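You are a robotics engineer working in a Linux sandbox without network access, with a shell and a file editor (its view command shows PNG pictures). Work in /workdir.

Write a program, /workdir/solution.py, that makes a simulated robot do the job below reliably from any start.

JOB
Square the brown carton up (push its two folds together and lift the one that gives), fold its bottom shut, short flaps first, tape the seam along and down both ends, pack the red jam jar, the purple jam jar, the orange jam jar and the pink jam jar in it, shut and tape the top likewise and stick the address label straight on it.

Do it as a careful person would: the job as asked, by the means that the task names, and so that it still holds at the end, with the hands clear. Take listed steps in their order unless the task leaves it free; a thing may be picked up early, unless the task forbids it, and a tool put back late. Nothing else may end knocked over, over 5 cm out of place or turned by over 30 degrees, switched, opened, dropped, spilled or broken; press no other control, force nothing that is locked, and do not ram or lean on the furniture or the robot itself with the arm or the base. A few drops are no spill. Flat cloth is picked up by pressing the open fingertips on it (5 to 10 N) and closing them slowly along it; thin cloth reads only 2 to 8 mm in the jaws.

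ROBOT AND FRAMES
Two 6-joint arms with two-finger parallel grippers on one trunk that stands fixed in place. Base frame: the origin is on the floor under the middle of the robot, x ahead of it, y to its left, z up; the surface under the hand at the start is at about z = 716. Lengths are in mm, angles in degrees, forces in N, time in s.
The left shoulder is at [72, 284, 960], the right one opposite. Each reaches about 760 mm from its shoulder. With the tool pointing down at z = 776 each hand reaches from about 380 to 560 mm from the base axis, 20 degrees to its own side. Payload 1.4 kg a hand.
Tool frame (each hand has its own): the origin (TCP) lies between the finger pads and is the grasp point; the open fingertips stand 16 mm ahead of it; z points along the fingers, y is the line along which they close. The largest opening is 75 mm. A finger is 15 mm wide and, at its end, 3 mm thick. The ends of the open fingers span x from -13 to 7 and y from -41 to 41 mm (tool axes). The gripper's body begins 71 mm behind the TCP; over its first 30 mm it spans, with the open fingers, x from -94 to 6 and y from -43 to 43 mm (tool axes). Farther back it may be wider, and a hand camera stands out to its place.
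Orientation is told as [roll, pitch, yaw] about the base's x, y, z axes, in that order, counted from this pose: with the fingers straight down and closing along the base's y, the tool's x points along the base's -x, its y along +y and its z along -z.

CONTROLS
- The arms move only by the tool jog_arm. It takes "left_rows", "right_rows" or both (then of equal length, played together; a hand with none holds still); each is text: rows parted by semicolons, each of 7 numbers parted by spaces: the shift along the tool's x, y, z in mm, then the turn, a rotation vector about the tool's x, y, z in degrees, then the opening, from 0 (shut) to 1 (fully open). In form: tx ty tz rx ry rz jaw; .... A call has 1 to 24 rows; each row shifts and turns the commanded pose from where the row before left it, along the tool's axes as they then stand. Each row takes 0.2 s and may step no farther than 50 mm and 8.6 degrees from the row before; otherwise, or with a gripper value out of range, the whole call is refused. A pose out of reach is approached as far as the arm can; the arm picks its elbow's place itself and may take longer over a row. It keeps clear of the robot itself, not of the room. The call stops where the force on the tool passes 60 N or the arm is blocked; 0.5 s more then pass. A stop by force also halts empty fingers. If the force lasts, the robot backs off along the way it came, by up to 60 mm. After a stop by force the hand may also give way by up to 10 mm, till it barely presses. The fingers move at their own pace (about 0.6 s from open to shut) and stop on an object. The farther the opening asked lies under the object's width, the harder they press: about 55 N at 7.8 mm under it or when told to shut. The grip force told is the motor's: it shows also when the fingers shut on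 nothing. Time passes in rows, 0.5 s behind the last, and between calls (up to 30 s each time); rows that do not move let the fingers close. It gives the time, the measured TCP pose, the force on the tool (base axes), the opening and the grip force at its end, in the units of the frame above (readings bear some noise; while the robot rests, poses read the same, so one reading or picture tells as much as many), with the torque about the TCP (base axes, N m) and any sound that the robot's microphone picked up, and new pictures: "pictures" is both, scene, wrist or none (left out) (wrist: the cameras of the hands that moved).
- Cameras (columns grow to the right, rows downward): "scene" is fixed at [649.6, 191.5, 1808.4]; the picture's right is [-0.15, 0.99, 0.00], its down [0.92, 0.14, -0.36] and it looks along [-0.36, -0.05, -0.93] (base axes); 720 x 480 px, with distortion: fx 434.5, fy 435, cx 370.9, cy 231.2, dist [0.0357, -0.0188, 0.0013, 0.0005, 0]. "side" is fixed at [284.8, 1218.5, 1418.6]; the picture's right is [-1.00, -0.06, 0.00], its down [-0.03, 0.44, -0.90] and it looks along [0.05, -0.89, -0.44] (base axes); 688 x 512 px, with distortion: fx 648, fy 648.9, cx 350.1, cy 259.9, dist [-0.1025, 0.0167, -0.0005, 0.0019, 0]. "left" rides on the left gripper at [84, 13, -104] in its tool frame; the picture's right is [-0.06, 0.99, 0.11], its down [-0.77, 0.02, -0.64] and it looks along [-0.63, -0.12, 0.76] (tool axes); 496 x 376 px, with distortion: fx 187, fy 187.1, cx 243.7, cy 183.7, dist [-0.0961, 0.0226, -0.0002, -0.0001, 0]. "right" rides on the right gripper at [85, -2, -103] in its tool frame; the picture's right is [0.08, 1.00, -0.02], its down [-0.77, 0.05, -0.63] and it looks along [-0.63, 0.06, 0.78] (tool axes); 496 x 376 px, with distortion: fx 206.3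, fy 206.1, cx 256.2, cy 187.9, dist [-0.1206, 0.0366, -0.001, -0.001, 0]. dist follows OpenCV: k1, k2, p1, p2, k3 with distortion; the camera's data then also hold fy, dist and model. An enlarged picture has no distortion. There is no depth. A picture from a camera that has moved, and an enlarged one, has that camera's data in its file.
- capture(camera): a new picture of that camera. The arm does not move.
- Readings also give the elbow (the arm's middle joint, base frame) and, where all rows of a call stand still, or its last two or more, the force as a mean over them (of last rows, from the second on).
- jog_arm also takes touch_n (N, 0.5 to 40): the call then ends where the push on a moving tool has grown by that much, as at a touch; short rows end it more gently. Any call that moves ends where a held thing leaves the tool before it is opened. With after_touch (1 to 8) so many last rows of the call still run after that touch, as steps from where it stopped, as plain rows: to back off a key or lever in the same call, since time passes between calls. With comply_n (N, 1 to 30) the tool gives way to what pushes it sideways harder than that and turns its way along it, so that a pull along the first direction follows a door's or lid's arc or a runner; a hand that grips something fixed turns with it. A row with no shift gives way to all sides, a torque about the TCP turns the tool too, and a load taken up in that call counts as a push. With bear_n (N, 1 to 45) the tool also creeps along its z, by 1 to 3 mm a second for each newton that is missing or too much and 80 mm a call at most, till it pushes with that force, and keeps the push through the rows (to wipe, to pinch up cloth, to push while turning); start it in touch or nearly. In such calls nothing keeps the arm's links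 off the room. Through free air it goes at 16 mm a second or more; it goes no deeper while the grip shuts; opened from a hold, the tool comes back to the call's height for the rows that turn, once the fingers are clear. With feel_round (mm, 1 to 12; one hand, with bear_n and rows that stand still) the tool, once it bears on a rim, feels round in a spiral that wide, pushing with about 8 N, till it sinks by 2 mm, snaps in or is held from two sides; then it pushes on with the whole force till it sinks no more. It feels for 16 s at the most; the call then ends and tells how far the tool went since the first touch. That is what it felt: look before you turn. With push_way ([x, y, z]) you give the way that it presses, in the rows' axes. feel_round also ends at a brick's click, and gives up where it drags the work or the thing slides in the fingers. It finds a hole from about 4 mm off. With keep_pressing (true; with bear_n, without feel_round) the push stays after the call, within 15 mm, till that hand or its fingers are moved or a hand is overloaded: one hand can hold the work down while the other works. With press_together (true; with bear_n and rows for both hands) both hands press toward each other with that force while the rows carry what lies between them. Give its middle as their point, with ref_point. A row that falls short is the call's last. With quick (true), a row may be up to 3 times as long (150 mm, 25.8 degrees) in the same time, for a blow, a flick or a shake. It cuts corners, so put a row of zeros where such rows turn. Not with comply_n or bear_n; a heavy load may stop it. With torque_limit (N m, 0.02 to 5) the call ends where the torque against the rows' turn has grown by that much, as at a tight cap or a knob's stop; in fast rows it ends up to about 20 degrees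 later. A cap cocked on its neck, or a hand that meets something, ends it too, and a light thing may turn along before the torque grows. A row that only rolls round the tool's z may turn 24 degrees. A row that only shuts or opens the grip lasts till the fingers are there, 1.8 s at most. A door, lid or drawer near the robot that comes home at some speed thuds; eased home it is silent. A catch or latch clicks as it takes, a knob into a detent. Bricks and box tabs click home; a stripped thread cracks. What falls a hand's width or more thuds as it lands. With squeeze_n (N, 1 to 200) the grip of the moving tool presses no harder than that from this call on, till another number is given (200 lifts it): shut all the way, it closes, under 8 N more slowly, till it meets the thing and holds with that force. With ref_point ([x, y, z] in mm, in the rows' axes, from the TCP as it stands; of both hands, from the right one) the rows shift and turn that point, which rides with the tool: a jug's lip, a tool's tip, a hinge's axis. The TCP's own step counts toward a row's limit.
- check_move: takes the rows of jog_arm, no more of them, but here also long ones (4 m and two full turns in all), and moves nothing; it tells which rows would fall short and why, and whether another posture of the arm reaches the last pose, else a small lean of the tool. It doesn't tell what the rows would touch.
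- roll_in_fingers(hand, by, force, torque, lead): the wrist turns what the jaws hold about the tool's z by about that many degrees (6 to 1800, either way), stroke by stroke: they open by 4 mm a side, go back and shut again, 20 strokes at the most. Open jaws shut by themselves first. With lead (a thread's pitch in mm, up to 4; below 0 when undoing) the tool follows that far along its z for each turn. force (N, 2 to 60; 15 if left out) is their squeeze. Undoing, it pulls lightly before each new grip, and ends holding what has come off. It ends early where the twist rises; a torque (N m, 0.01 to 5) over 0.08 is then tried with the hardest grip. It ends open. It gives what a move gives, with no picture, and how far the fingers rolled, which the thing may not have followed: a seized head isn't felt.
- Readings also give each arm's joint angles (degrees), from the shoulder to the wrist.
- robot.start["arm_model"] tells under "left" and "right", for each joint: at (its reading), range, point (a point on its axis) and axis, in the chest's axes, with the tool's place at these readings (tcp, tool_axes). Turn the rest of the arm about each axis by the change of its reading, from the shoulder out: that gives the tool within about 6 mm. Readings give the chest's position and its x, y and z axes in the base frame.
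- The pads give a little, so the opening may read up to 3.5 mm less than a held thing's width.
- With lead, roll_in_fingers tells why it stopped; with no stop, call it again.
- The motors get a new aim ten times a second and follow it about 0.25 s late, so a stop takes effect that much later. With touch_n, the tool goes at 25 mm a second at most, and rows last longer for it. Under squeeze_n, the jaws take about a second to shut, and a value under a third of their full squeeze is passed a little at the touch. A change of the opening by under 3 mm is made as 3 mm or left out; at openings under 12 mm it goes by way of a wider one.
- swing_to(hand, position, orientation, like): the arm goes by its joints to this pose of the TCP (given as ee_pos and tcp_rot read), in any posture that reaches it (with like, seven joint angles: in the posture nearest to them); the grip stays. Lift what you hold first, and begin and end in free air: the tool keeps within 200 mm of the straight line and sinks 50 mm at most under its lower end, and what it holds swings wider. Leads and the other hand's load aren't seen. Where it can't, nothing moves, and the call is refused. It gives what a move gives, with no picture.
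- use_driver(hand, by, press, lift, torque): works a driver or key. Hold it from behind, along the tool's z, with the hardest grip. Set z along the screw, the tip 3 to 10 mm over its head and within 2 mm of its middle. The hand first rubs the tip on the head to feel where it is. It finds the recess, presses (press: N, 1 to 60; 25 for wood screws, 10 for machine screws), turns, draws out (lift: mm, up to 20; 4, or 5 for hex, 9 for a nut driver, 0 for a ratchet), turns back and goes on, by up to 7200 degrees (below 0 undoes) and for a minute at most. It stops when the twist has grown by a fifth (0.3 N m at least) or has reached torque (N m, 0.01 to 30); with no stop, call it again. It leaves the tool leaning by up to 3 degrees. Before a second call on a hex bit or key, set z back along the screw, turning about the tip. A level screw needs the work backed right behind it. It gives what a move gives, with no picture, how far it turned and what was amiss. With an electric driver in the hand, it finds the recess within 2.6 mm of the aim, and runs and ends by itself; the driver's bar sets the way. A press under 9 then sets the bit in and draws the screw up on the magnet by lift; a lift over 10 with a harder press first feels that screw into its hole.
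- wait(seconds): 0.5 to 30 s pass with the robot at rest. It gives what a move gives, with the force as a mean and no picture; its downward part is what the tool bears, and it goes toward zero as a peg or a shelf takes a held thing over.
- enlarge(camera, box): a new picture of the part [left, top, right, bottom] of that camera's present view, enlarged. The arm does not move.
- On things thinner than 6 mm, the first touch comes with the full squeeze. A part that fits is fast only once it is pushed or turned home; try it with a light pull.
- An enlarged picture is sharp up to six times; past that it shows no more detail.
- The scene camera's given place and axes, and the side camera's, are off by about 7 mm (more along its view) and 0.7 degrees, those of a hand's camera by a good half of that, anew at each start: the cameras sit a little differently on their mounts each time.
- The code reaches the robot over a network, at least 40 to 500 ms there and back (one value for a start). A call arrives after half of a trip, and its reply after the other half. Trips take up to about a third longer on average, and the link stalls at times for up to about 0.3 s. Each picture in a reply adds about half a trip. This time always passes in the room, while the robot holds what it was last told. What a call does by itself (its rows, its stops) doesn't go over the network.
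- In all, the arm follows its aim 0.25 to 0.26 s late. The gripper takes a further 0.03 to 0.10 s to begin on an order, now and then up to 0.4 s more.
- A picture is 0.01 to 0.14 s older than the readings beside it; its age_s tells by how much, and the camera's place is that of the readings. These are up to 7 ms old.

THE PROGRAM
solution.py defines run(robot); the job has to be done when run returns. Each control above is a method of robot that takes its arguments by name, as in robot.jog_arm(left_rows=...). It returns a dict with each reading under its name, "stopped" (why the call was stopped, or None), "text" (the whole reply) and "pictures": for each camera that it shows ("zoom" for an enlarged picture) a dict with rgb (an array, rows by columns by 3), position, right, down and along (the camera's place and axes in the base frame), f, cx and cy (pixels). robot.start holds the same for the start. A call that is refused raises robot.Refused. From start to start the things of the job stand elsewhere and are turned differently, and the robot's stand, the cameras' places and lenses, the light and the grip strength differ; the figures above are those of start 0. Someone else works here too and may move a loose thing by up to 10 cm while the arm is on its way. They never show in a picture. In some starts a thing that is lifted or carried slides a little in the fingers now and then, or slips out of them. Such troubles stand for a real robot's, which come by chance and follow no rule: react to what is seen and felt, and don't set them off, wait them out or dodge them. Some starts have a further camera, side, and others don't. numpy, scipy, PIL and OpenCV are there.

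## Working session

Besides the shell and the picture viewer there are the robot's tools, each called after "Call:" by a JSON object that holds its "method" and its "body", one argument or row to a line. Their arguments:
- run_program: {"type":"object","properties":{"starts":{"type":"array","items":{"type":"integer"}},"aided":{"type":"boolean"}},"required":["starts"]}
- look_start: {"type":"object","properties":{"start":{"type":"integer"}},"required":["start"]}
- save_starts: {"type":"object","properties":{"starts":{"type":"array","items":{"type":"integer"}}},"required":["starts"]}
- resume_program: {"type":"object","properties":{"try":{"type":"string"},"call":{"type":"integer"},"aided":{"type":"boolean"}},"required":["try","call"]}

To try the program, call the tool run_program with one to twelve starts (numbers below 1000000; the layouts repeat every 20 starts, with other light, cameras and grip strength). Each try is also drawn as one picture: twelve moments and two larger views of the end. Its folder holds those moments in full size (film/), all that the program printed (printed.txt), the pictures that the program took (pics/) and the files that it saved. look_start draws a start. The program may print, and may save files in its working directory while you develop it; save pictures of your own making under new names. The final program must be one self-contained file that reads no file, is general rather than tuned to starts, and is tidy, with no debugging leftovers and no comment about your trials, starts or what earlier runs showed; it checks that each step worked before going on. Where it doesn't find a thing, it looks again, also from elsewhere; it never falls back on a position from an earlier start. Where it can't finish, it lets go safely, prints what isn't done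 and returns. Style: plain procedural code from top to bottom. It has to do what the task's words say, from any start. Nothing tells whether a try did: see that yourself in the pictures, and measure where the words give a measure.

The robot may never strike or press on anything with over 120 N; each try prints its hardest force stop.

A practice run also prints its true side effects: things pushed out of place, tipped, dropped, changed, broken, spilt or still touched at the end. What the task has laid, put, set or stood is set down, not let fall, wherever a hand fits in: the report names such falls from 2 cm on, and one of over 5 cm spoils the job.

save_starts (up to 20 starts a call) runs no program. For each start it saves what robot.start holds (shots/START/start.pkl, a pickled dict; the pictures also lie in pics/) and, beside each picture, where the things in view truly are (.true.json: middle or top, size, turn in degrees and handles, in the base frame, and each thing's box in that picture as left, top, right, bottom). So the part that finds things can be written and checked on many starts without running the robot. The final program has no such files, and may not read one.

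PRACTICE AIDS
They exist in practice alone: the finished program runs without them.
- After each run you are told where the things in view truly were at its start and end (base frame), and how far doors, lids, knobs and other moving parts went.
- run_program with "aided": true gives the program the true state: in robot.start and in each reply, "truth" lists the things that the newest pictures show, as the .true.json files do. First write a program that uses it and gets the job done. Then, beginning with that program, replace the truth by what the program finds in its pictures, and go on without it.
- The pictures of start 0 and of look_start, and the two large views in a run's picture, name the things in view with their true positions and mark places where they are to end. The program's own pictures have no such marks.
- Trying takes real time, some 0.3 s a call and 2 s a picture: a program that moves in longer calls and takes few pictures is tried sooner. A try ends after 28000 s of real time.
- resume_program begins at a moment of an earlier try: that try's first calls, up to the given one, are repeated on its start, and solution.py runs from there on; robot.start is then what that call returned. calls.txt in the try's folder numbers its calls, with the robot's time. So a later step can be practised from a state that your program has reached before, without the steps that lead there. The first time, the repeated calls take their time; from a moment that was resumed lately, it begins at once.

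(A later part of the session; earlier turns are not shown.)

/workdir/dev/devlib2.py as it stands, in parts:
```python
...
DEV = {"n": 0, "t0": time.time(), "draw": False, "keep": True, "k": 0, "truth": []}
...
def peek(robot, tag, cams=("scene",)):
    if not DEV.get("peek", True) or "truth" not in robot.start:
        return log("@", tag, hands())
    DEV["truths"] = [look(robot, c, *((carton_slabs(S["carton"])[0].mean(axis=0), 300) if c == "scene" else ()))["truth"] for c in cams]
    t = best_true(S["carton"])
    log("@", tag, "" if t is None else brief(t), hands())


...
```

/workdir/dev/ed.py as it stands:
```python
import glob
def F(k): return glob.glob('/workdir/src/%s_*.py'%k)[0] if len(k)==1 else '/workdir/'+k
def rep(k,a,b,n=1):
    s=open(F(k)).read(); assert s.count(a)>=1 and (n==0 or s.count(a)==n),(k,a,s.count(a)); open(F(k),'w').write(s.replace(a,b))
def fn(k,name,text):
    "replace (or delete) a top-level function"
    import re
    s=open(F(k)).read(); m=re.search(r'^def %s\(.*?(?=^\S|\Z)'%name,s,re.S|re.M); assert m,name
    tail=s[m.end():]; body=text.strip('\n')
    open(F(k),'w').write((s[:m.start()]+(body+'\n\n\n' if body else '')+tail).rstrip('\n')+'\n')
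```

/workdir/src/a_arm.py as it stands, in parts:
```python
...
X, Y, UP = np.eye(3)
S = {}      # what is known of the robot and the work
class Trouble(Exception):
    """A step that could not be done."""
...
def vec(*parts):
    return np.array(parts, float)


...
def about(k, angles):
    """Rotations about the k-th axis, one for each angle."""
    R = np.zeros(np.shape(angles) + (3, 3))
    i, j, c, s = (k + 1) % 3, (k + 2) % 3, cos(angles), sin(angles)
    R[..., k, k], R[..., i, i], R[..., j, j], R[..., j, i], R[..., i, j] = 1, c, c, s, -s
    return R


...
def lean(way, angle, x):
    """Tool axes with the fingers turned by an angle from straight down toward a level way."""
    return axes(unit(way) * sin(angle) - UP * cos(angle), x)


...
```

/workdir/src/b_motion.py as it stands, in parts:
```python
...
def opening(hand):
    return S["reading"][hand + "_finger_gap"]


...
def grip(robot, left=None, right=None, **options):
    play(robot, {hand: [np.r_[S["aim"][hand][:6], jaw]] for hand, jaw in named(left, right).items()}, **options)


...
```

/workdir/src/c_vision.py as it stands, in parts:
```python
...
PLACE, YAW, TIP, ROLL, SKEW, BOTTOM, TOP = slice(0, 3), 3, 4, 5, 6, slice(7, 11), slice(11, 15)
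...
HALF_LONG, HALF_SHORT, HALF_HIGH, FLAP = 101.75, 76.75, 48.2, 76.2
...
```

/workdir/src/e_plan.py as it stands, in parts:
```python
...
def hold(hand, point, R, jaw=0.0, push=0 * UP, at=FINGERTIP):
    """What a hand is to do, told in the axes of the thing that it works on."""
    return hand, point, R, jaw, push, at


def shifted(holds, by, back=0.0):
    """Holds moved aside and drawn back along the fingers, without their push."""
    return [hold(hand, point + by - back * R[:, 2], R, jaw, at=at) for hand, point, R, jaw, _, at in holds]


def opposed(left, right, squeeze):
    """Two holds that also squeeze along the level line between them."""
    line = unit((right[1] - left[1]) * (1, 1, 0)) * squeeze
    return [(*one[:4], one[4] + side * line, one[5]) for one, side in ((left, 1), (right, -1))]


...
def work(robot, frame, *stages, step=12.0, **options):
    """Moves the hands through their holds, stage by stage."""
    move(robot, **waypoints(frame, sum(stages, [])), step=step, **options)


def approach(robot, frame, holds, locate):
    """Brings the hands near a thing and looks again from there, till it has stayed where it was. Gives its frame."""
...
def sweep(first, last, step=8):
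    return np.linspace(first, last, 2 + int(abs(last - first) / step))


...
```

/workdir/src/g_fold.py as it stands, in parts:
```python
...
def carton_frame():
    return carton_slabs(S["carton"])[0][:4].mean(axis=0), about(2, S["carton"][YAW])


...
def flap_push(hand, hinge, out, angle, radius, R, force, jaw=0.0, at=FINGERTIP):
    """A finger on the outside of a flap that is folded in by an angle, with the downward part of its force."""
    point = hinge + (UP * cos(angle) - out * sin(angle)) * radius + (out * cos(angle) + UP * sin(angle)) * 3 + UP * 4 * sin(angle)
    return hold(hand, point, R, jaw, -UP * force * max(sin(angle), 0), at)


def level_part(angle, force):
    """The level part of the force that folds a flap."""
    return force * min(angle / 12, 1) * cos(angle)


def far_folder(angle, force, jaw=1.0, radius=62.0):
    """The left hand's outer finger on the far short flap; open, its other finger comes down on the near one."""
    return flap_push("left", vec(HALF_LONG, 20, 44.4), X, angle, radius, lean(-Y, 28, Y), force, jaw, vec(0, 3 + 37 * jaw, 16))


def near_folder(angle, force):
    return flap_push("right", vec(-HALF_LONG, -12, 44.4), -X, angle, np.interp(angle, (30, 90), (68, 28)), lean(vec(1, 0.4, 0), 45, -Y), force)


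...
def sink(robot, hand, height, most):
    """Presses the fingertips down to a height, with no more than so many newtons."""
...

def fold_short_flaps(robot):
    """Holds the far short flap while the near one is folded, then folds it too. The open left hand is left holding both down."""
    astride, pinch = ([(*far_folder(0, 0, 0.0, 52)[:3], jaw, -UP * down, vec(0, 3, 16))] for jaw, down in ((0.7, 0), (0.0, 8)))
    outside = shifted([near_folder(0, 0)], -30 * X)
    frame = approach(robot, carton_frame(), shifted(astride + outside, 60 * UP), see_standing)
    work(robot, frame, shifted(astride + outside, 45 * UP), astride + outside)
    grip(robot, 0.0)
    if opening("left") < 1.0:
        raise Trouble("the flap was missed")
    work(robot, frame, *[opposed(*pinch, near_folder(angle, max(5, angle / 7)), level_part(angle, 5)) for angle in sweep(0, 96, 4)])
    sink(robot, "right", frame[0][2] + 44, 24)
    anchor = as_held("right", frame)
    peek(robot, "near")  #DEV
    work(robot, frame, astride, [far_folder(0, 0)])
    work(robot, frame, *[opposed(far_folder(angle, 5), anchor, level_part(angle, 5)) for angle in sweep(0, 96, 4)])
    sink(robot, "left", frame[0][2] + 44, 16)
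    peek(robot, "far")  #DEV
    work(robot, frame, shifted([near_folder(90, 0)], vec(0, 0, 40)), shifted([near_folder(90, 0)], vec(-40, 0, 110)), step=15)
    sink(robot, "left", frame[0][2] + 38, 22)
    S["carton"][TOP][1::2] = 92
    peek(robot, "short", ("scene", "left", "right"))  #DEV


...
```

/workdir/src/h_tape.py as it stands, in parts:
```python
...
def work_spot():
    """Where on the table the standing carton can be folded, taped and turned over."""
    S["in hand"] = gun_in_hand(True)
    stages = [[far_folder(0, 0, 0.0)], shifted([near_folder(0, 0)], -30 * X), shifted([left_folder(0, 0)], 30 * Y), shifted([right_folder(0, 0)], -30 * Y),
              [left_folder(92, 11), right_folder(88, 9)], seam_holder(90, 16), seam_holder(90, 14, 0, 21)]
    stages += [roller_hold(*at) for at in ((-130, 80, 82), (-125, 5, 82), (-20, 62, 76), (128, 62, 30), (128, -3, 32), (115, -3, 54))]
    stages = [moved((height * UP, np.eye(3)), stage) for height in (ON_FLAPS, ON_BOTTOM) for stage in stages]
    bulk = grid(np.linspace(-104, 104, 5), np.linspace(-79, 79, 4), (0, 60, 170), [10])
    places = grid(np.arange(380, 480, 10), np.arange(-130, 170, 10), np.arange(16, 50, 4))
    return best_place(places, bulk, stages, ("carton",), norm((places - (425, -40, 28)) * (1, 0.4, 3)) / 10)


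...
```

Call:
{"method": "resume_program", "body": {
  "try": "063_start8",
  "call": 143,
  "aided": true
}}

```text
start 8: the program ran to its end; ended at 329 s after 28 calls; force stops 0; side effects: jam carton left bottom is still touched; picture: runs/067_start8/film.png
truly, at the start (base frame, mm): brown carton middle [490.0, 56.0, 728.0], turned -92.0 degrees; jam jar middle [404.0, -410.0, 764.0], turned 81.0 degrees; brown carton inside top [448.0, 58.0, 805.0], turned -92.0 degrees; jam jar middle [425.0, -314.0, 764.0], turned 14.0 degrees; jam jar middle [522.0, -363.0, 764.0], turned -23.0 degrees; jam jar middle [469.0, -422.0, 764.0], turned -18.0 degrees; address label middle [417.0, 453.0, 802.0], turned -76.0 degrees; hand towel middle [326.0, -770.0, 887.0], its own corners [[190.0, -1007.0, 887.0], [488.0, -983.0, 887.0], [457.0, -541.0, 887.0], [159.0, -565.0, 887.0]], 100% lying open; soap bar drawer middle [352.0, -704.0, 782.0], slid to 0.0 (shut 0.0, open 270.0); label feeder middle [442.0, 459.0, 764.0], turned -76.0 degrees; red tape gun middle [457.0, 305.0, 755.0], turned -5.0 degrees; jar tray middle [469.0, -369.0, 733.0], turned -112.0 degrees; brown carton left bottom flap middle [408.0, 84.0, 735.0], turned to 0.0 degrees (shut 90.0, open 0.0)
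truly, at the end (base frame, mm): brown carton middle [329.0, 85.0, 866.0], turned -148.0 degrees; jam jar middle [404.0, -410.0, 764.0], turned 81.0 degrees; jam jar middle [425.0, -314.0, 764.0], turned 14.0 degrees; jam jar middle [522.0, -363.0, 764.0], turned -23.0 degrees; jam jar middle [469.0, -422.0, 764.0], turned -18.0 degrees; address label middle [417.0, 453.0, 802.0], turned -76.0 degrees; brown carton left bottom flap middle [454.0, 73.0, 927.0], turned to 29.3 degrees (shut 90.0, open 0.0); brown carton left wall middle [457.0, 75.0, 847.0], turned to 91.9 degrees (shut 90.0, open 0.0); brown carton front bottom flap middle [342.0, 95.0, 951.0], turned to 0.1 degrees (shut 90.0, open 0.0); brown carton right bottom flap middle [326.0, -5.0, 932.0], turned to 75.6 degrees (shut 90.0, open 0.0); brown carton back wall middle [415.0, -42.0, 867.0], turned to 88.0 degrees (shut 90.0, open 0.0); brown carton left top flap middle [444.0, 66.0, 766.0], turned to -1.0 degrees (shut 90.0, open 0.0); brown carton back bottom flap middle [441.0, -55.0, 942.0], turned to -42.5 degrees (shut 90.0, open 0.0); brown carton front top flap middle [317.0, 73.0, 782.0], turned to 5.9 degrees (shut 90.0, open 0.0); brown carton right wall middle [287.0, -32.0, 886.0], turned to 92.0 degrees (shut 90.0, open 0.0); brown carton back top flap middle [402.0, -51.0, 782.0], turned to 0.0 degrees (shut 90.0, open 0.0)
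truly, parts that move: soap bar drawer slides from 0 (shut) to 270 (open) mm: 0 at the start, 0 to 0 on the way, 0 at the end; brown carton left bottom flap turns from 90 (shut) to 0 (open) degrees: 0 at the start, -1.2 to 29.3 on the way, 29.3 at the end; brown carton front top flap turns from 90 (shut) to 0 (open) degrees: 0.6 at the start, -0.3 to 5.9 on the way, 5.9 at the end; brown carton front bottom flap turns from 90 (shut) to 0 (open) degrees: 0.1 at the start, 0.1 to 0.1 on the way, 0.1 at the end; brown carton left wall turns from 90 (shut) to 0 (open) degrees: 90.3 at the start, 89.3 to 92.8 on the way, 91.9 at the end; brown carton left top flap turns from 90 (shut) to 0 (open) degrees: -1 at the start, -1 to -1 on the way, -1 at the end; brown carton right wall turns from 90 (shut) to 0 (open) degrees: 90.3 at the start, 89.3 to 92.8 on the way, 92 at the end; brown carton right bottom flap turns from 90 (shut) to 0 (open) degrees: -0.3 at the start, -0.3 to 130 on the way, 75.6 at the end
calls 171 real 99
```

```bash
cd /workdir && dev/l 067 0 8
```

```text
== 8
[143] ===== part4
[148] see 3 (363,97,850) y28 sk89 (0,0,0,0)(-1,1,-40,-2) (0.90) sd0.6 ERR (1,0,0) y0 sk0 (_,1,_,-1)(-1,2,2,-2)
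[153] @ near (358,93,850) y28 sk91 (_,_,2,1)(0,-1,-42,129) L(477,95,218) F(1,0,-7) g3 R(331,-24,152) F(-4,-2,-8) g0
[159] @ far (313,63,850) y33 sk87 (_,_,1,1)(0,5,-42,127) L(405,61,173) F(0,-2,-14) g75 R(321,-34,135) F(-2,-1,-4) g0
[165] @ short (329,85,863) y33 sk88 (6,-1,_,_)(0,29,-42,76) L(414,86,161) F(-1,-2,-18) g75 R(304,-34,281) F(-2,-2,2) g0
[167] see 2 (346,95,850) y31 sk87 (0,0,0,0)(-1,92,-42,92) (0.46,0.45) sd2.4 ERR (17,10,-13) y-2 sk-1 (-6,1,_,_)(-1,63,1,17)
[170] see 2 (325,79,850) y32 sk82 (0,0,0,0)(-4,92,-41,92) (0.35,0.41) sd2.0 ERR (-4,-6,-14) y-1 sk-6 (-6,1,_,_)(-4,63,2,16)
[171] TROUBLE the carton was not found
```

```bash
cd /workdir && python3 - <<'E'
exec(open('dev/ed.py').read())
rep('g','np.interp(angle, (30, 90), (68, 28))','np.interp(angle, (35, 90), (68, 48))')
fn('g','far_folder','''def far_folder(angle, force):
    """The open left hand with one finger on the far short flap; its other finger comes down on the near one."""
    return flap_push("left", vec(HALF_LONG, 20, 44.4), X, angle, 62, lean(-Y, 28, Y), force, 1.0, vec(0, 40, 16))


def far_bender(angle, jaw, force=0.0, off=0.0):
    """The left hand's fingers astride the far short flap, turning with it."""
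    A = about(1, -angle)
    return hold("left", vec(HALF_LONG, 20, 44.4) + 58 * A[:, 2], A @ lean(-Y, 28, Y), jaw, -UP * force, vec(0, off, 16))''')
fn('g','fold_short_flaps','''def fold_short_flaps(robot):
    """Holds the far short flap while the near one is folded, then folds it too. The open left hand is left holding both down."""
    ready = [far_bender(0, 0.7)] + shifted([near_folder(0, 0)], -30 * X)
    frame = approach(robot, carton_frame(), shifted(ready, 55 * UP), see_standing)
    work(robot, frame, shifted(ready, 40 * UP), ready)
    grip(robot, 0.0)
    if opening("left") < 1.0:
        raise Trouble("the flap was missed")
    work(robot, frame, *[opposed(far_bender(0, 0.0, 7), near_folder(angle, 5), level_part(angle, 5)) for angle in sweep(0, 96, 4)])
    sink(robot, "right", frame[0][2] + 42, 12)
    peek(robot, "near")  #DEV
    work(robot, frame, [far_bender(angle, 0.0, 5) for angle in sweep(0, 42)], degrees=4)
    peek(robot, "bent")  #DEV
    work(robot, frame, [far_bender(42, jaw, 2, 37 * jaw) for jaw in (0.0, 0.1, 0.2, 0.3, 0.4, 0.5)],
         [far_bender(42, 0.5, 2, 18)[:2] + far_folder(42, 4)[2:3] + (jaw, -3 * UP, vec(0, 37 * jaw, 16)) for jaw in np.linspace(0.5, 1, 6)],
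         *[opposed(far_folder(angle, 5), near_folder(96, 5), level_part(angle, 3)) for angle in sweep(46, 94, 4)])
    sink(robot, "left", frame[0][2] + 44, 14)
    peek(robot, "far")  #DEV
    work(robot, frame, shifted([near_folder(90, 0)], vec(-15, 0, 40)), shifted([near_folder(90, 0)], vec(-55, 0, 110)), step=15)
    sink(robot, "left", frame[0][2] + 40, 22)
    S["carton"][TOP][1::2] = 94
    peek(robot, "short", ("scene", "left", "right"))  #DEV''')
rep('h','[far_folder(0, 0, 0.0)]','[far_bender(0, 0.7)]')
E
dev/rs 063/8 143 'S["gun"], S["things"]["gun"] = S["park"], gun_boxes(S["park"])
for part in (part4, part5):
    log("=====", part.__name__); part(robot)'
```

```text
(no output)
```

Call:
{"method": "resume_program", "body": {
  "try": "063_start8",
  "call": 143,
  "aided": true
}}

```text
start 8: the program ran to its end; ended at 391 s after 50 calls; force stops 0; side effects: jam carton back bottom is still touched; picture: runs/068_start8/film.png
truly, at the start (base frame, mm): brown carton middle [490.0, 56.0, 728.0], turned -92.0 degrees; jam jar middle [404.0, -410.0, 764.0], turned 81.0 degrees; brown carton inside top [448.0, 58.0, 805.0], turned -92.0 degrees; jam jar middle [425.0, -314.0, 764.0], turned 14.0 degrees; jam jar middle [522.0, -363.0, 764.0], turned -23.0 degrees; jam jar middle [469.0, -422.0, 764.0], turned -18.0 degrees; address label middle [417.0, 453.0, 802.0], turned -76.0 degrees; hand towel middle [326.0, -770.0, 887.0], its own corners [[190.0, -1007.0, 887.0], [488.0, -983.0, 887.0], [457.0, -541.0, 887.0], [159.0, -565.0, 887.0]], 100% lying open; soap bar drawer middle [352.0, -704.0, 782.0], slid to 0.0 (shut 0.0, open 270.0); label feeder middle [442.0, 459.0, 764.0], turned -76.0 degrees; red tape gun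 middle [457.0, 305.0, 755.0], turned -5.0 degrees; jar tray middle [469.0, -369.0, 733.0], turned -112.0 degrees; brown carton left bottom flap middle [408.0, 84.0, 735.0], turned to 0.0 degrees (shut 90.0, open 0.0)
truly, at the end (base frame, mm): brown carton middle [301.0, 315.0, 780.0], turned -172.0 degrees; jam jar middle [404.0, -410.0, 764.0], turned 81.0 degrees; brown carton inside top [287.0, 336.0, 864.0], turned -172.0 degrees; jam jar middle [425.0, -314.0, 764.0], turned 14.0 degrees; jam jar middle [522.0, -363.0, 764.0], turned -23.0 degrees; jam jar middle [469.0, -422.0, 764.0], turned -18.0 degrees; address label middle [417.0, 453.0, 802.0], turned -77.0 degrees; brown carton back bottom flap middle [245.0, 337.0, 967.0], turned to -49.3 degrees (shut 90.0, open 0.0); brown carton left bottom flap middle [338.0, 361.0, 867.0], turned to 67.5 degrees (shut 90.0, open 0.0); brown carton back wall middle [260.0, 274.0, 922.0], turned to 100.8 degrees (shut 90.0, open 0.0); brown carton left wall middle [380.0, 308.0, 864.0], turned to 79.2 degrees (shut 90.0, open 0.0); brown carton right bottom flap middle [199.0, 348.0, 862.0], turned to 53.7 degrees (shut 90.0, open 0.0); brown carton back top flap middle [273.0, 190.0, 905.0], turned to -6.0 degrees (shut 90.0, open 0.0); brown carton front bottom flap middle [290.0, 397.0, 778.0], turned to -34.3 degrees (shut 90.0, open 0.0); brown carton right wall middle [180.0, 281.0, 837.0], turned to 79.2 degrees (shut 90.0, open 0.0); brown carton left top flap middle [393.0, 229.0, 845.0], turned to 1.4 degrees (shut 90.0, open 0.0)
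truly, parts that move: soap bar drawer slides from 0 (shut) to 270 (open) mm: 0 at the start, 0 to 0 on the way, 0 at the end; brown carton left bottom flap turns from 90 (shut) to 0 (open) degrees: 0 at the start, -0.3 to 115.5 on the way, 67.5 at the end; brown carton front top flap turns from 90 (shut) to 0 (open) degrees: 0.6 at the start, -1.2 to 15.9 on the way, 6.3 at the end; brown carton front bottom flap turns from 90 (shut) to 0 (open) degrees: 0.1 at the start, -75.2 to 1.5 on the way, -34.3 at the end; brown carton left wall turns from 90 (shut) to 0 (open) degrees: 90.3 at the start, 79.2 to 92.7 on the way, 79.2 at the end; brown carton left top flap turns from 90 (shut) to 0 (open) degrees: -1 at the start, -1 to 1.4 on the way, 1.4 at the end; brown carton right wall turns from 90 (shut) to 0 (open) degrees: 90.3 at the start, 79.2 to 92.7 on the way, 79.2 at the end; brown carton right bottom flap turns from 90 (shut) to 0 (open) degrees: -0.3 at the start, -0.3 to 110.1 on the way, 53.7 at the end
calls 193 real 202
```

```bash
cd /workdir && dev/l 068 0 8
```

```text
== 8
[143] ===== part4
[148] see 3 (363,97,850) y28 sk89 (0,0,0,0)(-1,1,-40,-2) (0.88) sd0.6 ERR (1,0,0) y0 sk0 (_,1,_,-1)(-1,1,2,-2)
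[154] @ near (361,96,850) y27 sk89 (_,_,1,1)(0,0,-42,105) L(480,97,224) F(0,0,-6) g3 R(360,1,160) F(-2,-1,-2) g0
[156] @ bent (360,96,850) y27 sk90 (_,_,1,1)(0,41,-42,107) L(445,76,211) F(1,0,-5) g3 R(358,0,157) F(-2,-1,-2) g0
[160] @ far (336,82,850) y32 sk88 (1,_,_,1)(0,109,-42,110) L(391,52,162) F(-1,0,-6) g75 R(347,-12,154) F(0,-1,-2) g0
[164] @ short (336,83,850) y32 sk89 (1,-1,_,_)(0,110,-42,65) L(390,54,161) F(-1,0,-6) g75 R(309,-31,281) F(-2,-1,2) g0
[166] see 2 (337,85,850) y33 sk90 (0,0,0,0)(0,94,-42,95) (0.77,0.77) sd1.1 ERR (1,2,0) y0 sk1 (-1,1,_,_)(0,-17,0,30)
[168]    !! ARMS 23 / 27 -3
[171] @ right (335,113,850) y16 sk87 (5,-1,_,_)(0,115,12,65) L(386,53,158) F(1,-4,-5) g75 R(405,-22,203) F(-1,4,-1) g0
[171]    !! ARMS 0 / 33 -1
[174] @ out (329,127,850) y17 sk90 (_,-1,0,_)(1,68,-4,64) L(322,111,245) F(0,0,-1) g0 R(392,-18,153) F(0,0,0) g0
[178] see 1 (325,149,850) y19 sk91 (0,0,0,0)(90,90,90,90) (0.20,0.57) sd2.2 ERR (3,-6,0) y1 t6 r0 sk0 (_,_,-1,-1)(92,-7,94,26)
[180]    ~lean r 9
[185] @ held (354,261,863) y-12 sk88 (_,_,-7,-1)(-1,92,6,47) L(323,154,244) F(-1,2,3) g0 R(361,124,252) F(3,-1,-24) g0
[185] ===== part5
[193] TROUBLE the tape gun was not found
```

```bash
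cd /workdir && ls && ls src dev && wc -l src/* && cat mk && ls runs | tail -5
```

```text
__pycache__
dev
mk
out
pics
runs
shots
solution.py
src
start0
v
dev:
aid.py
beam.py
c1.py
cals.py
coll.py
d1.py
d2.py
d3.py
devlib.py
devlib2.py
dr
dry.py
dry2.py
e1.py
e10.py
e11.py
e12.py
e13.py
e14.py
e15.py
e2.py
e20.py
e21.py
e3.py
e4.py
e5.py
e6.py
e7.py
e8.py
e9.py
ed.py
f1.py
f2.py
f3.py
fit1.py
fit2.py
fit3.py
fit4.py
fit5.py
fr.py
g.py
geo.py
grid.py
gun0.py
l
lib.py
m.py
maps.py
mont.py
off.py
rs
s1.py
s2.py
s3.py
s4.py
s5.py
s6.py
s7.py
steps.py
stiff.py
t0.py
t1.py
t2.py
t3.py
t4.py
t5.py
t6.py
t7.py
tl.py
tr.py
v.py

src:
a_arm.py
b_motion.py
c_vision.py
d_survey.py
e_plan.py
f_square.py
g_fold.py
h_tape.py
  194 src/a_arm.py
  274 src/b_motion.py
  424 src/c_vision.py
  143 src/d_survey.py
  105 src/e_plan.py
  160 src/f_square.py
  212 src/g_fold.py
  168 src/h_tape.py
 1680 total
#!/bin/bash
cd /workdir; cat src/[a-y]_*.py dev/devlib2.py "$@" > solution.py; python3 -m py_compile solution.py
064_start8
065_start8
066_start8
067_start8
068_start8
```

```bash
cd /workdir && cat src/a_arm.py src/b_motion.py
```

```text
"""Squares up a carton, tapes its bottom, packs four jam jars, tapes its top and sticks the label on."""
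import math
import re

import cv2
import numpy as np
from scipy.optimize import least_squares
from scipy.spatial.transform import Rotation

HANDS = ("left", "right")
X, Y, UP = np.eye(3)
S = {}      # what is known of the robot and the work


class Trouble(Exception):
    """A step that could not be done."""


# ---------------------------------------------------------------- geometry

def vec(*parts):
    return np.array(parts, float)


def norm(v):
    return np.linalg.norm(v, axis=-1)


def unit(v):
    return v / np.maximum(norm(v), 1e-9)[..., None]


def sin(angle):
    return np.sin(np.radians(angle))


def cos(angle):
    return np.cos(np.radians(angle))


def atan(y, x):
    return np.degrees(np.arctan2(y, x))


def wrap(angle, period=360.0):
    return (angle + period / 2) % period - period / 2


def rotvec(R):
    return np.degrees(cv2.Rodrigues(R)[0].ravel())


def from_rotvec(v):
    return cv2.Rodrigues(np.radians(v))[0]


def turn(axis, angle):
    return from_rotvec(unit(axis) * angle)


def about(k, angles):
    """Rotations about the k-th axis, one for each angle."""
    R = np.zeros(np.shape(angles) + (3, 3))
    i, j, c, s = (k + 1) % 3, (k + 2) % 3, cos(angles), sin(angles)
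    R[..., k, k], R[..., i, i], R[..., j, j], R[..., j, i], R[..., i, j] = 1, c, c, s, -s
    return R


def axes(z, x):
    """Tool axes with the fingers along z and the tool's x nearest to the given way."""
    z = unit(z)
    x = unit(x - z * (x @ z))
    return np.column_stack([x, np.cross(z, x), z])


def lean(way, angle, x):
    """Tool axes with the fingers turned by an angle from straight down toward a level way."""
    return axes(unit(way) * sin(angle) - UP * cos(angle), x)


def box_gap(spheres, middle, A, half):
    """The least distance from balls (x, y, z, radius) to a box."""
    d = np.abs((spheres[..., :3] - middle) @ A) - half
    return (norm(np.maximum(d, 0)) + np.minimum(d.max(axis=-1), 0) - spheres[..., 3]).min(axis=-1)


def balls_gap(one, other):
    one, other = one[..., :, None, :], other[..., None, :, :]
    return (norm(one[..., :3] - other[..., :3]) - one[..., 3] - other[..., 3]).min(axis=(-1, -2))


# ---------------------------------------------------------------- the arms

DOWN_POSE = np.diag([-1.0, 1.0, -1.0])
BASE = {"left": vec(60, 300, 960), "right": vec(60, -300, 960)}
LOWEST, HIGHEST = vec(-140, -88, 16, -88, 2, -118), vec(140, 118, 175, 88, 178, 118)
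SPRINGS = vec(80, 80, 80, 10, 10, 10)       # N m for a radian that a joint gives
FINGERTIP = vec(0, 0, 16)
BEAM = (vec(30, 0, 862), vec(140, 410, 32))
EMPTY = (np.zeros((0, 4)), 0 * UP, FINGERTIP)       # a hand's load: its balls, the force that bears it, and where
HAND_BALLS = np.array([(0, 0, 4, 10), (-10, 0, -20, 18), (-16, 0, -46, 23), (-48, 0, -44, 22), (-78, 0, -56, 22),
                       (-12, 26, -75, 19), (-12, -26, -75, 19), (-76, 26, -75, 19), (-76, -26, -75, 19),
                       (-44, 0, -105, 32), (-44, 0, -140, 31), (-44, 0, -172, 31),
                       (25, 0, -118, 10), (55, 0, -118, 10), (91, 0, -116, 22)], float)


def other(hand):
    return HANDS[hand == "left"]


def joints(hand, p, R):
    """Joint angles for a tool pose; out of reach, the elbow is told beyond its limit."""
    origin, tilt = S["base"][hand]
    w = (p - 166.3 * R[..., 2] - 44 * R[..., 0] - origin) @ tilt
    swivel = atan(w[..., 1], w[..., 0])
    A = about(2, -swivel) @ tilt.T @ R
    pitch = atan(-A[..., 0, 2], -A[..., 2, 2])
    side = np.degrees(np.arcsin(np.clip(A[..., 1, 2], -1, 1)))
    B = DOWN_POSE @ about(0, -side) @ about(1, -pitch) @ A
    r, h = np.hypot(w[..., 0], w[..., 1]) - 20 + 74 * sin(pitch), w[..., 2] + 74 * cos(pitch)
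    d = np.hypot(r, h)
    bend = np.degrees(np.arccos(np.clip((d * d - 264 ** 2 - 252.24 ** 2) / (2 * 264 * 252.24), -1, 1)))
    shoulder = atan(r, h) - atan(252.24 * sin(bend), 264 + 252.24 * cos(bend))
    elbow = bend + 13.76 - np.maximum(d - 516.24, 0) / 4
    return np.stack([swivel, shoulder, elbow, 180 + pitch - shoulder - elbow, 90 - side, atan(B[..., 1, 0], B[..., 0, 0])], axis=-1)


def links(hand, q):
    """The elbow, the forearm's end, the wrist with its axes, and the tool's pose."""
    origin, tilt = S["base"][hand]
    swivel = tilt @ about(2, q[..., 0])
    elbow = origin + 20 * swivel[..., 0] + 264 * (swivel @ about(1, q[..., 1]))[..., 2]
    knuckle = elbow + 252.24 * (swivel @ about(1, q[..., 1] + q[..., 2] - 13.76))[..., 2]
    A = swivel @ about(1, q[..., 1] + q[..., 2] + q[..., 3] - 180)
    wrist = knuckle - 74 * A[..., 2]
    R = A @ about(0, 90 - q[..., 4]) @ DOWN_POSE @ about(2, q[..., 5])
    return elbow, knuckle, wrist, A, wrist + 166.3 * R[..., 2] + 44 * R[..., 0], R


def forward(hand, q):
    return links(hand, q)[4:]


def margin(q):
    """Degrees left to the nearest joint limit."""
    return np.minimum(q - LOWEST, HIGHEST - q).min(axis=-1)


def balls(hand, q, jaw=0.0):
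    """Balls (x, y, z, radius) that cover a hand, what it holds, and its arm."""
    elbow, knuckle, wrist, A, p, R = links(hand, q)
    spread = vec(0, 37 * jaw, 0, 0)
    local = np.vstack([HAND_BALLS[:4] + spread, HAND_BALLS[:4] - spread, HAND_BALLS[4:], S["load"][hand][0]])
    arm = [wrist + 62 * A[..., 0], wrist + 45 * A[..., 0] + 50 * A[..., 2]]
    arm += [knuckle + t * (elbow - knuckle) for t in np.linspace(0, 1, 6)] + [elbow + t * (BASE[hand] - elbow) for t in (0.2, 0.4, 0.6, 0.8)]
    middles = np.concatenate([p[..., None, :] + local[:, :3] @ np.swapaxes(R, -1, -2), np.stack(arm, axis=-2)], axis=-2)
    radii = np.r_[local[:, 3], 36, 32, 40, 36, 36, 36, 42, 55, 42, 38, 38, 38]
    return np.concatenate([middles, np.broadcast_to(radii[:, None], middles.shape[:-1] + (1,))], axis=-1)


def jacobian(hand, q, at):
    """Metres for a radian that a point of the tool moves with each joint."""
    p, R = forward(hand, q[..., None, :] + 0.01 * np.eye(7, 6))
    point = p + R @ at
    return (point[..., :6, :] - point[..., 6:, :]) / 1000 / math.radians(0.01)


def give(hand, q, push, at):
    """By how much the soft joints give when a point of the tool pushes with a force."""
    return np.degrees(jacobian(hand, q, at) @ push / SPRINGS)


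def misread(hand, q):
    """By how much the joints' true angles differ from the motors': an offset, and the play that the arm's weight takes up."""
    _, knuckle, wrist, A, p, R = links(hand, q)
    palm = p + R @ vec(-36, 0, -100)
    levers = [(np.cross(UP, palm - hinge) * axis).sum(axis=-1) for hinge, axis in ((knuckle, A[..., 1]), (wrist, -A[..., 0]), (wrist, R[..., 2]))]
    return S["offsets"][hand] + 0.25 * np.tanh(np.stack(levers, axis=-1) / vec(10, 12, 6)) @ np.eye(6)[3:]


def rectified(hand, p, R):
    """A pose told by the robot, moved along with the arm's true base."""
    origin, tilt = S["base"][hand]
    return origin + tilt @ (p - BASE[hand]), tilt @ R


def motor_angles(hand):
    R = Rotation.from_euler("xyz", S["reading"][hand + "_tcp_rot"], degrees=True).as_matrix() @ DOWN_POSE
    return joints(hand, *rectified(hand, vec(*S["reading"][hand + "_ee_pos"]), R))


def posture(hand):
    q = motor_angles(hand)
    return q + misread(hand, q)


def pose(hand):
    return forward(hand, posture(hand))


def fingertip(hand, at=FINGERTIP):
    p, R = pose(hand)
    return p + R @ at


def opening(hand):
    return S["reading"][hand + "_finger_gap"]


def felt(hand, at=FINGERTIP):
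    """The force with which a point of the tool pushes, from how far the joints give."""
    q = posture(hand)
    return np.linalg.lstsq(jacobian(hand, q, at) / SPRINGS[:, None], np.radians(S["aim"][hand][:6] - q), rcond=None)[0]


# ---------------------------------------------------------------- moving

def strides(hand, track, step, degrees):
    """How many rows each piece of a track of joint angles needs."""
    p, R = forward(hand, track[:, :6])
    turned = np.degrees(np.arccos(np.clip(((R[1:] * R[:-1]).sum(axis=(1, 2)) - 1) / 2, -1, 1)))
    return np.maximum(norm(np.diff(p, axis=0)) / step, turned / degrees)


def between(track, places):
    return np.column_stack([np.interp(places, range(len(track)), column) for column in track.T])


def allowance(hand, q):
    """What to add to true joint angles to have the motors' aims."""
    return give(hand, q, *S["load"][hand][1:]) - misread(hand, q)


def play(robot, tracks, or_less=False, **options):
    """Plays tracks of true joint angles and openings."""
    for hand, track in tracks.items():
        track = np.vstack([S["aim"][hand], track])
        motors = np.clip(track[:, :6] + allowance(hand, track[:, :6]), LOWEST, HIGHEST)
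        tracks[hand] = np.column_stack([np.vstack([S["sent"][hand], motors[1:]]), track])
    counts = np.ceil(np.max([strides(hand, track, 48, 8.3) for hand, track in tracks.items()], axis=0) + 1e-6)
    places = np.concatenate([i + np.arange(1, n + 1) / n for i, n in enumerate(counts)])
    check_tracks(tracks)  #DEV
    for part in np.array_split(places, math.ceil(len(places) / 24)):
        stop = send(robot, {hand: between(track, part) for hand, track in tracks.items()}, options)
        if stop and not or_less:
            raise Trouble(stop)
        if stop:
            return


def send(robot, tracks, options):
    """Makes one call and keeps count of where the motors were sent. Tells why it stopped, if it did."""
    rows = {}
    for hand, track in tracks.items():
        p, R = forward(hand, np.vstack([S["sent"][hand], track[:, :6]]))
        steps = [(*(p[i + 1] - p[i]) @ R[i], *rotvec(R[i].T @ R[i + 1]), jaw) for i, jaw in enumerate(track[:, 12])]
        rows[hand + "_rows"] = ";".join(" ".join("%.4f" % number for number in step) for step in steps)
    S["reading"] = reply = robot.jog_arm(**rows, **options)
    S["heard"] += re.findall(r"\w+", reply.get("heard") or "")
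    short = {hand: reply[key] for hand in HANDS for key in reply if key.startswith(hand + " hand out of reach")}
    stop = reply["stopped"] or " ".join(short.values())
    for hand, track in tracks.items():
        row = re.search(r"row (\d+)", stop)
        track = track[:max(int(row.group(1)), 1)] if row else track
        (a, b), (A, B) = forward(hand, np.vstack([S["sent"][hand], track[:, :6]])[-2:])
        S["sent"][hand], S["aim"][hand] = np.split(track[-1], [6])
        missing = re.search(r"short by ([\d.]+) mm and ([\d.]+)", short.get(hand, ""))
        if missing:
            length, angle = map(float, missing.groups())
            S["sent"][hand] = joints(hand, b + unit(a - b) * length, B @ turn(rotvec(B.T @ A), angle))
        if "measured one" in stop:
            S["sent"][hand] = motor_angles(hand)
        if stop:
            take_aim(hand, track[-1, 12])
    after_call(reply)  #DEV
    return stop


def take_aim(hand, jaw):
    """Goes on from where the motors were last sent."""
    S["aim"][hand] = np.r_[S["sent"][hand] - allowance(hand, S["sent"][hand]), jaw]


def named(left, right):
    return {hand: part for hand, part in zip(HANDS, (left, right)) if part is not None}


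def off_beam(hand, q, jaw):
    return box_gap(balls(hand, np.array([q, q + allowance(hand, q)]), jaw or 0.0), *beam(hand)).min(axis=0) / 2 - 1


def leaned_off(R, wanted):
    """Tool axes near R at which nothing that is wanted is below zero."""
    nudges = np.array([about(k, angle) for k, angle in ((0, 0.1), (1, 0.1), (2, 0.1), (2, 0))])
    for _ in range(40):
        lack = (np.minimum(wanted(nudges @ R), 0) ** 2).sum(axis=1)
        if lack[3] < 0.5:
            break
        R = turn(lack[3] - lack[:3], 1.0) @ R
    leaned(DEV["hand"], _)  #DEV
    return R


def state_of(hand, way):
    """Joint angles and opening for a waypoint (position, axes, opening); an opening of None stays as it is."""
    def solved(R):
        return np.clip(joints(hand, way[0] + (way[1] - R) @ FINGERTIP, R), LOWEST - 4, HIGHEST + 4)

    DEV["hand"] = hand  #DEV
    return np.r_[solved(leaned_off(way[1], lambda R: off_beam(hand, solved(R), way[2])[:, None])), S["aim"][hand][6] if way[2] is None else way[2]]


def move(robot, left=None, right=None, step=15.0, degrees=6.0, **options):
    """Moves the hands together along straight lines through their waypoints."""
    ways = {hand: way if isinstance(way, list) else [way] for hand, way in named(left, right).items()}
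    tracks = {hand: [S["aim"][hand]] for hand in ways}
    for i in range(max(map(len, ways.values()))):
        ends = {}
        for hand, way in ways.items():
            p, R, jaw = way[min(i, len(way) - 1)]
            ends[hand] = np.array([tracks[hand][-1], state_of(hand, (p, R, tracks[hand][-1][6] if jaw is None else jaw))])
        n = math.ceil(max(strides(hand, pair, step, degrees)[0] for hand, pair in ends.items()) + 1e-6)
        for hand, pair in ends.items():
            (a, b), (A, B) = forward(hand, pair[:, :6])
            tracks[hand] += [state_of(hand, (a + (b - a) * k, A @ from_rotvec(rotvec(A.T @ B) * k), pair[1, 6])) for k in np.arange(1, n + 1) / n]
    play(robot, {hand: track[1:] for hand, track in tracks.items()}, **options)


def grip(robot, left=None, right=None, **options):
    play(robot, {hand: [np.r_[S["aim"][hand][:6], jaw]] for hand, jaw in named(left, right).items()}, **options)


def beam(hand):
    """A box round the robot's beam, both where it is and where an arm's control takes it to be."""
    shift = S["base"][hand][0] - BASE[hand] if hand else 0 * X
    return BEAM[0] + shift / 2, np.eye(3), BEAM[1] + np.abs(shift) / 2


def room(spheres, hand=None, but=()):
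    """The distances from balls to the table, the robot's beam and each known thing."""
    boxes = [beam(hand)] + [box for name, parts in S["things"].items() if name not in but for box in parts]
    return np.array([(spheres[..., 2] - spheres[..., 3]).min(axis=-1) - S["table"]] + [box_gap(spheres, *box) for box in boxes])


def stays_clear(gaps, spheres, distance=22):
    """Whether a way keeps a good distance from everything, except near ends that lie closer."""
    gone = np.r_[0, np.cumsum(norm(np.diff(spheres[..., :3], axis=0)).max(axis=1))]
    asked = np.minimum(np.minimum(gaps[..., :1] + gone / 8, gaps[..., -1:] + (gone[-1] - gone) / 8) - 3, distance)
    return (gaps >= asked).all()


def route(hand, start, goal, beside=None, distance=22):
    """Postures between which the arm can swing freely from start to goal, or None."""
    jaw = max(start[6], goal[6])

    def gaps(spheres):
        return room(spheres, hand) if beside is None else np.vstack([room(spheres, hand), balls_gap(spheres, beside) - 15])

    def free(a, b):
        spheres = balls(hand, np.linspace(a, b, 3 + int(np.abs(b - a).max() / 2))[:, :6], jaw)
        return stays_clear(gaps(spheres), spheres, distance)

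    if free(start, goal):
        return np.array([start, goal])
    chance = np.random.default_rng(0)
    nodes = start + (goal - start) * chance.uniform(-0.3, 1.3, (500, 1)).clip(0, 1)
    nodes[:, :6] += chance.normal(size=(500, 6)) * chance.uniform(3, 35, (500, 1))
    p, R = forward(hand, np.array([start, goal])[:, :6])
    nodes[:8, :6] = np.vstack([joints(hand, p + UP * rise, R) for rise in (40, 80, 130, 200)])
    nodes[8:10, :6] = [(end[0], 10, 70, 60, 90, end[5]) for end in (start, goal)]
    kept = (margin(nodes[:, :6]) > 5) & (gaps(balls(hand, nodes[:, :6], jaw)).min(axis=0) > distance)
    nodes, plain = np.vstack([start, goal, nodes[kept][:200]]), 2 + kept[:10].sum()
    length = norm((nodes[:, None] - nodes)[..., :6] * vec(1.5, 1.5, 1.2, 1, 1, 0.7)) + 10
    length[:plain, :plain] *= 0.6
    cost, paths, offers = {0: 0.0}, {0: [0]}, np.full(length.shape, np.inf)
    offers[0, 2:] = (length[0] + 1.5 * length[1])[2:]
    for _ in range(1200):
        i, j = np.unravel_index(offers.argmin(), offers.shape)
        if np.isinf(offers[i, j]):
            break
        offers[i, j] = np.inf
        if free(nodes[i], nodes[j]):
            cost[j], paths[j] = cost[i] + length[i, j], paths[i] + [j]
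            if free(nodes[j], goal):
                return nodes[paths[j] + [1]]
            offers[j] = cost[j] + length[j] + 1.5 * length[1]
            offers[:, [1, *paths]] = np.inf
    return route(hand, start, goal, beside, distance - 12) if distance > 0 else None


def follow(robot, routes, step, **options):
    """Plays routes of equal length at an even pace."""
    spent = np.r_[0, np.cumsum(np.max([strides(h, r, step, 7.5) for h, r in routes.items()], axis=0) + 1e-6)]
    places = np.interp(np.linspace(0, spent[-1], 1 + math.ceil(spent[-1]))[1:], spent, range(len(spent)))
    play(robot, {hand: between(track, places) for hand, track in routes.items()}, **options)


def evenly(postures):
    gone = np.r_[0, np.cumsum(norm(np.diff(postures, axis=0)) + 1e-6)]
    return between(postures, np.interp(np.linspace(0, gone[-1], 120), gone, range(len(gone))))


def swing(robot, left=None, right=None, step=42.0, **options):
    """Takes the hands through free air to a waypoint each, round all known things and each other."""
    goals = {hand: state_of(hand, way) for hand, way in named(left, right).items()}
    if len(goals) == 2:
        routes = {hand: route(hand, S["aim"][hand], goal) for hand, goal in goals.items()}
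        if all(found is not None for found in routes.values()):
            routes = {hand: evenly(found) for hand, found in routes.items()}
            spheres = [balls(hand, track[:, :6], track[:, 6].max()) for hand, track in routes.items()]
            if stays_clear(balls_gap(*spheres) - 15, np.concatenate(spheres, axis=1)):
                return follow(robot, routes, step, **options)
    for order in (list(goals), list(goals)[::-1])[:len(goals)]:
        states, routes = dict(S["aim"]), {}
        for hand in order:
            still = states[other(hand)]
            routes[hand] = route(hand, states[hand], goals[hand], balls(other(hand), still[:6], still[6]))
            states[hand] = goals[hand]
        if all(found is not None for found in routes.values()):
            for hand in order:
                follow(robot, {hand: evenly(routes[hand])}, step, **options)
            return
    raise Trouble("no free way for the arm")


SPARE = vec(5, 5, 14, 6, 12, 4)


def slack(q):
    """For each joint, the degrees left to its limits beyond what is kept spare."""
    return np.minimum(q - LOWEST - SPARE, HIGHEST - q - SPARE.clip(0, 8))


def tip(hand, point, R, jaw=None, push=0 * UP, at=FINGERTIP):
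    """A waypoint that puts a point of the hand at a place, pushing with a force. The tool leans off R if the reach or the beam needs it."""
    def postures(R):
        q = joints(hand, point - R @ at, R)
        return q, q + give(hand, q, push, at)

    def wanted(R):
        q, asked = postures(R)
        return np.column_stack([slack(q), margin(asked + allowance(hand, asked)) - 2, off_beam(hand, asked, jaw) - 2])

    DEV["hand"] = hand  #DEV
    return (*forward(hand, postures(leaned_off(R, wanted))[1]), jaw)


def outward(hand, point):
    """Tool axes that lean away from the arm's base, the more the farther off a point is."""
    way = (point - BASE[hand]) * (1, 1, 0)
    return lean(way, np.interp(norm(way), (400, 600), (0, 30)), -way)


def aside(hand, jaw=None):
    """A waypoint beside the robot, out of the cameras' way."""
    return (*forward(hand, vec(80 if hand == "left" else -80, 0, 90, 65, 90, 0)), jaw)


def wake(robot):
    S.update(reading=robot.start, heard=[], things={}, table=718.0, aim={})
    S["base"] = {hand: (BASE[hand], np.eye(3)) for hand in HANDS}
    S["offsets"] = {hand: np.zeros(6) for hand in HANDS}
    S["mount"] = {camera: np.zeros(6) for camera in (*HANDS, "scene")}
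    S["load"] = {hand: EMPTY for hand in HANDS}
    S["sent"] = {hand: motor_angles(hand) for hand in HANDS}
    S["tint"] = {}
    for hand in HANDS:
        take_aim(hand, min(opening(hand) / 75, 1.0))
```

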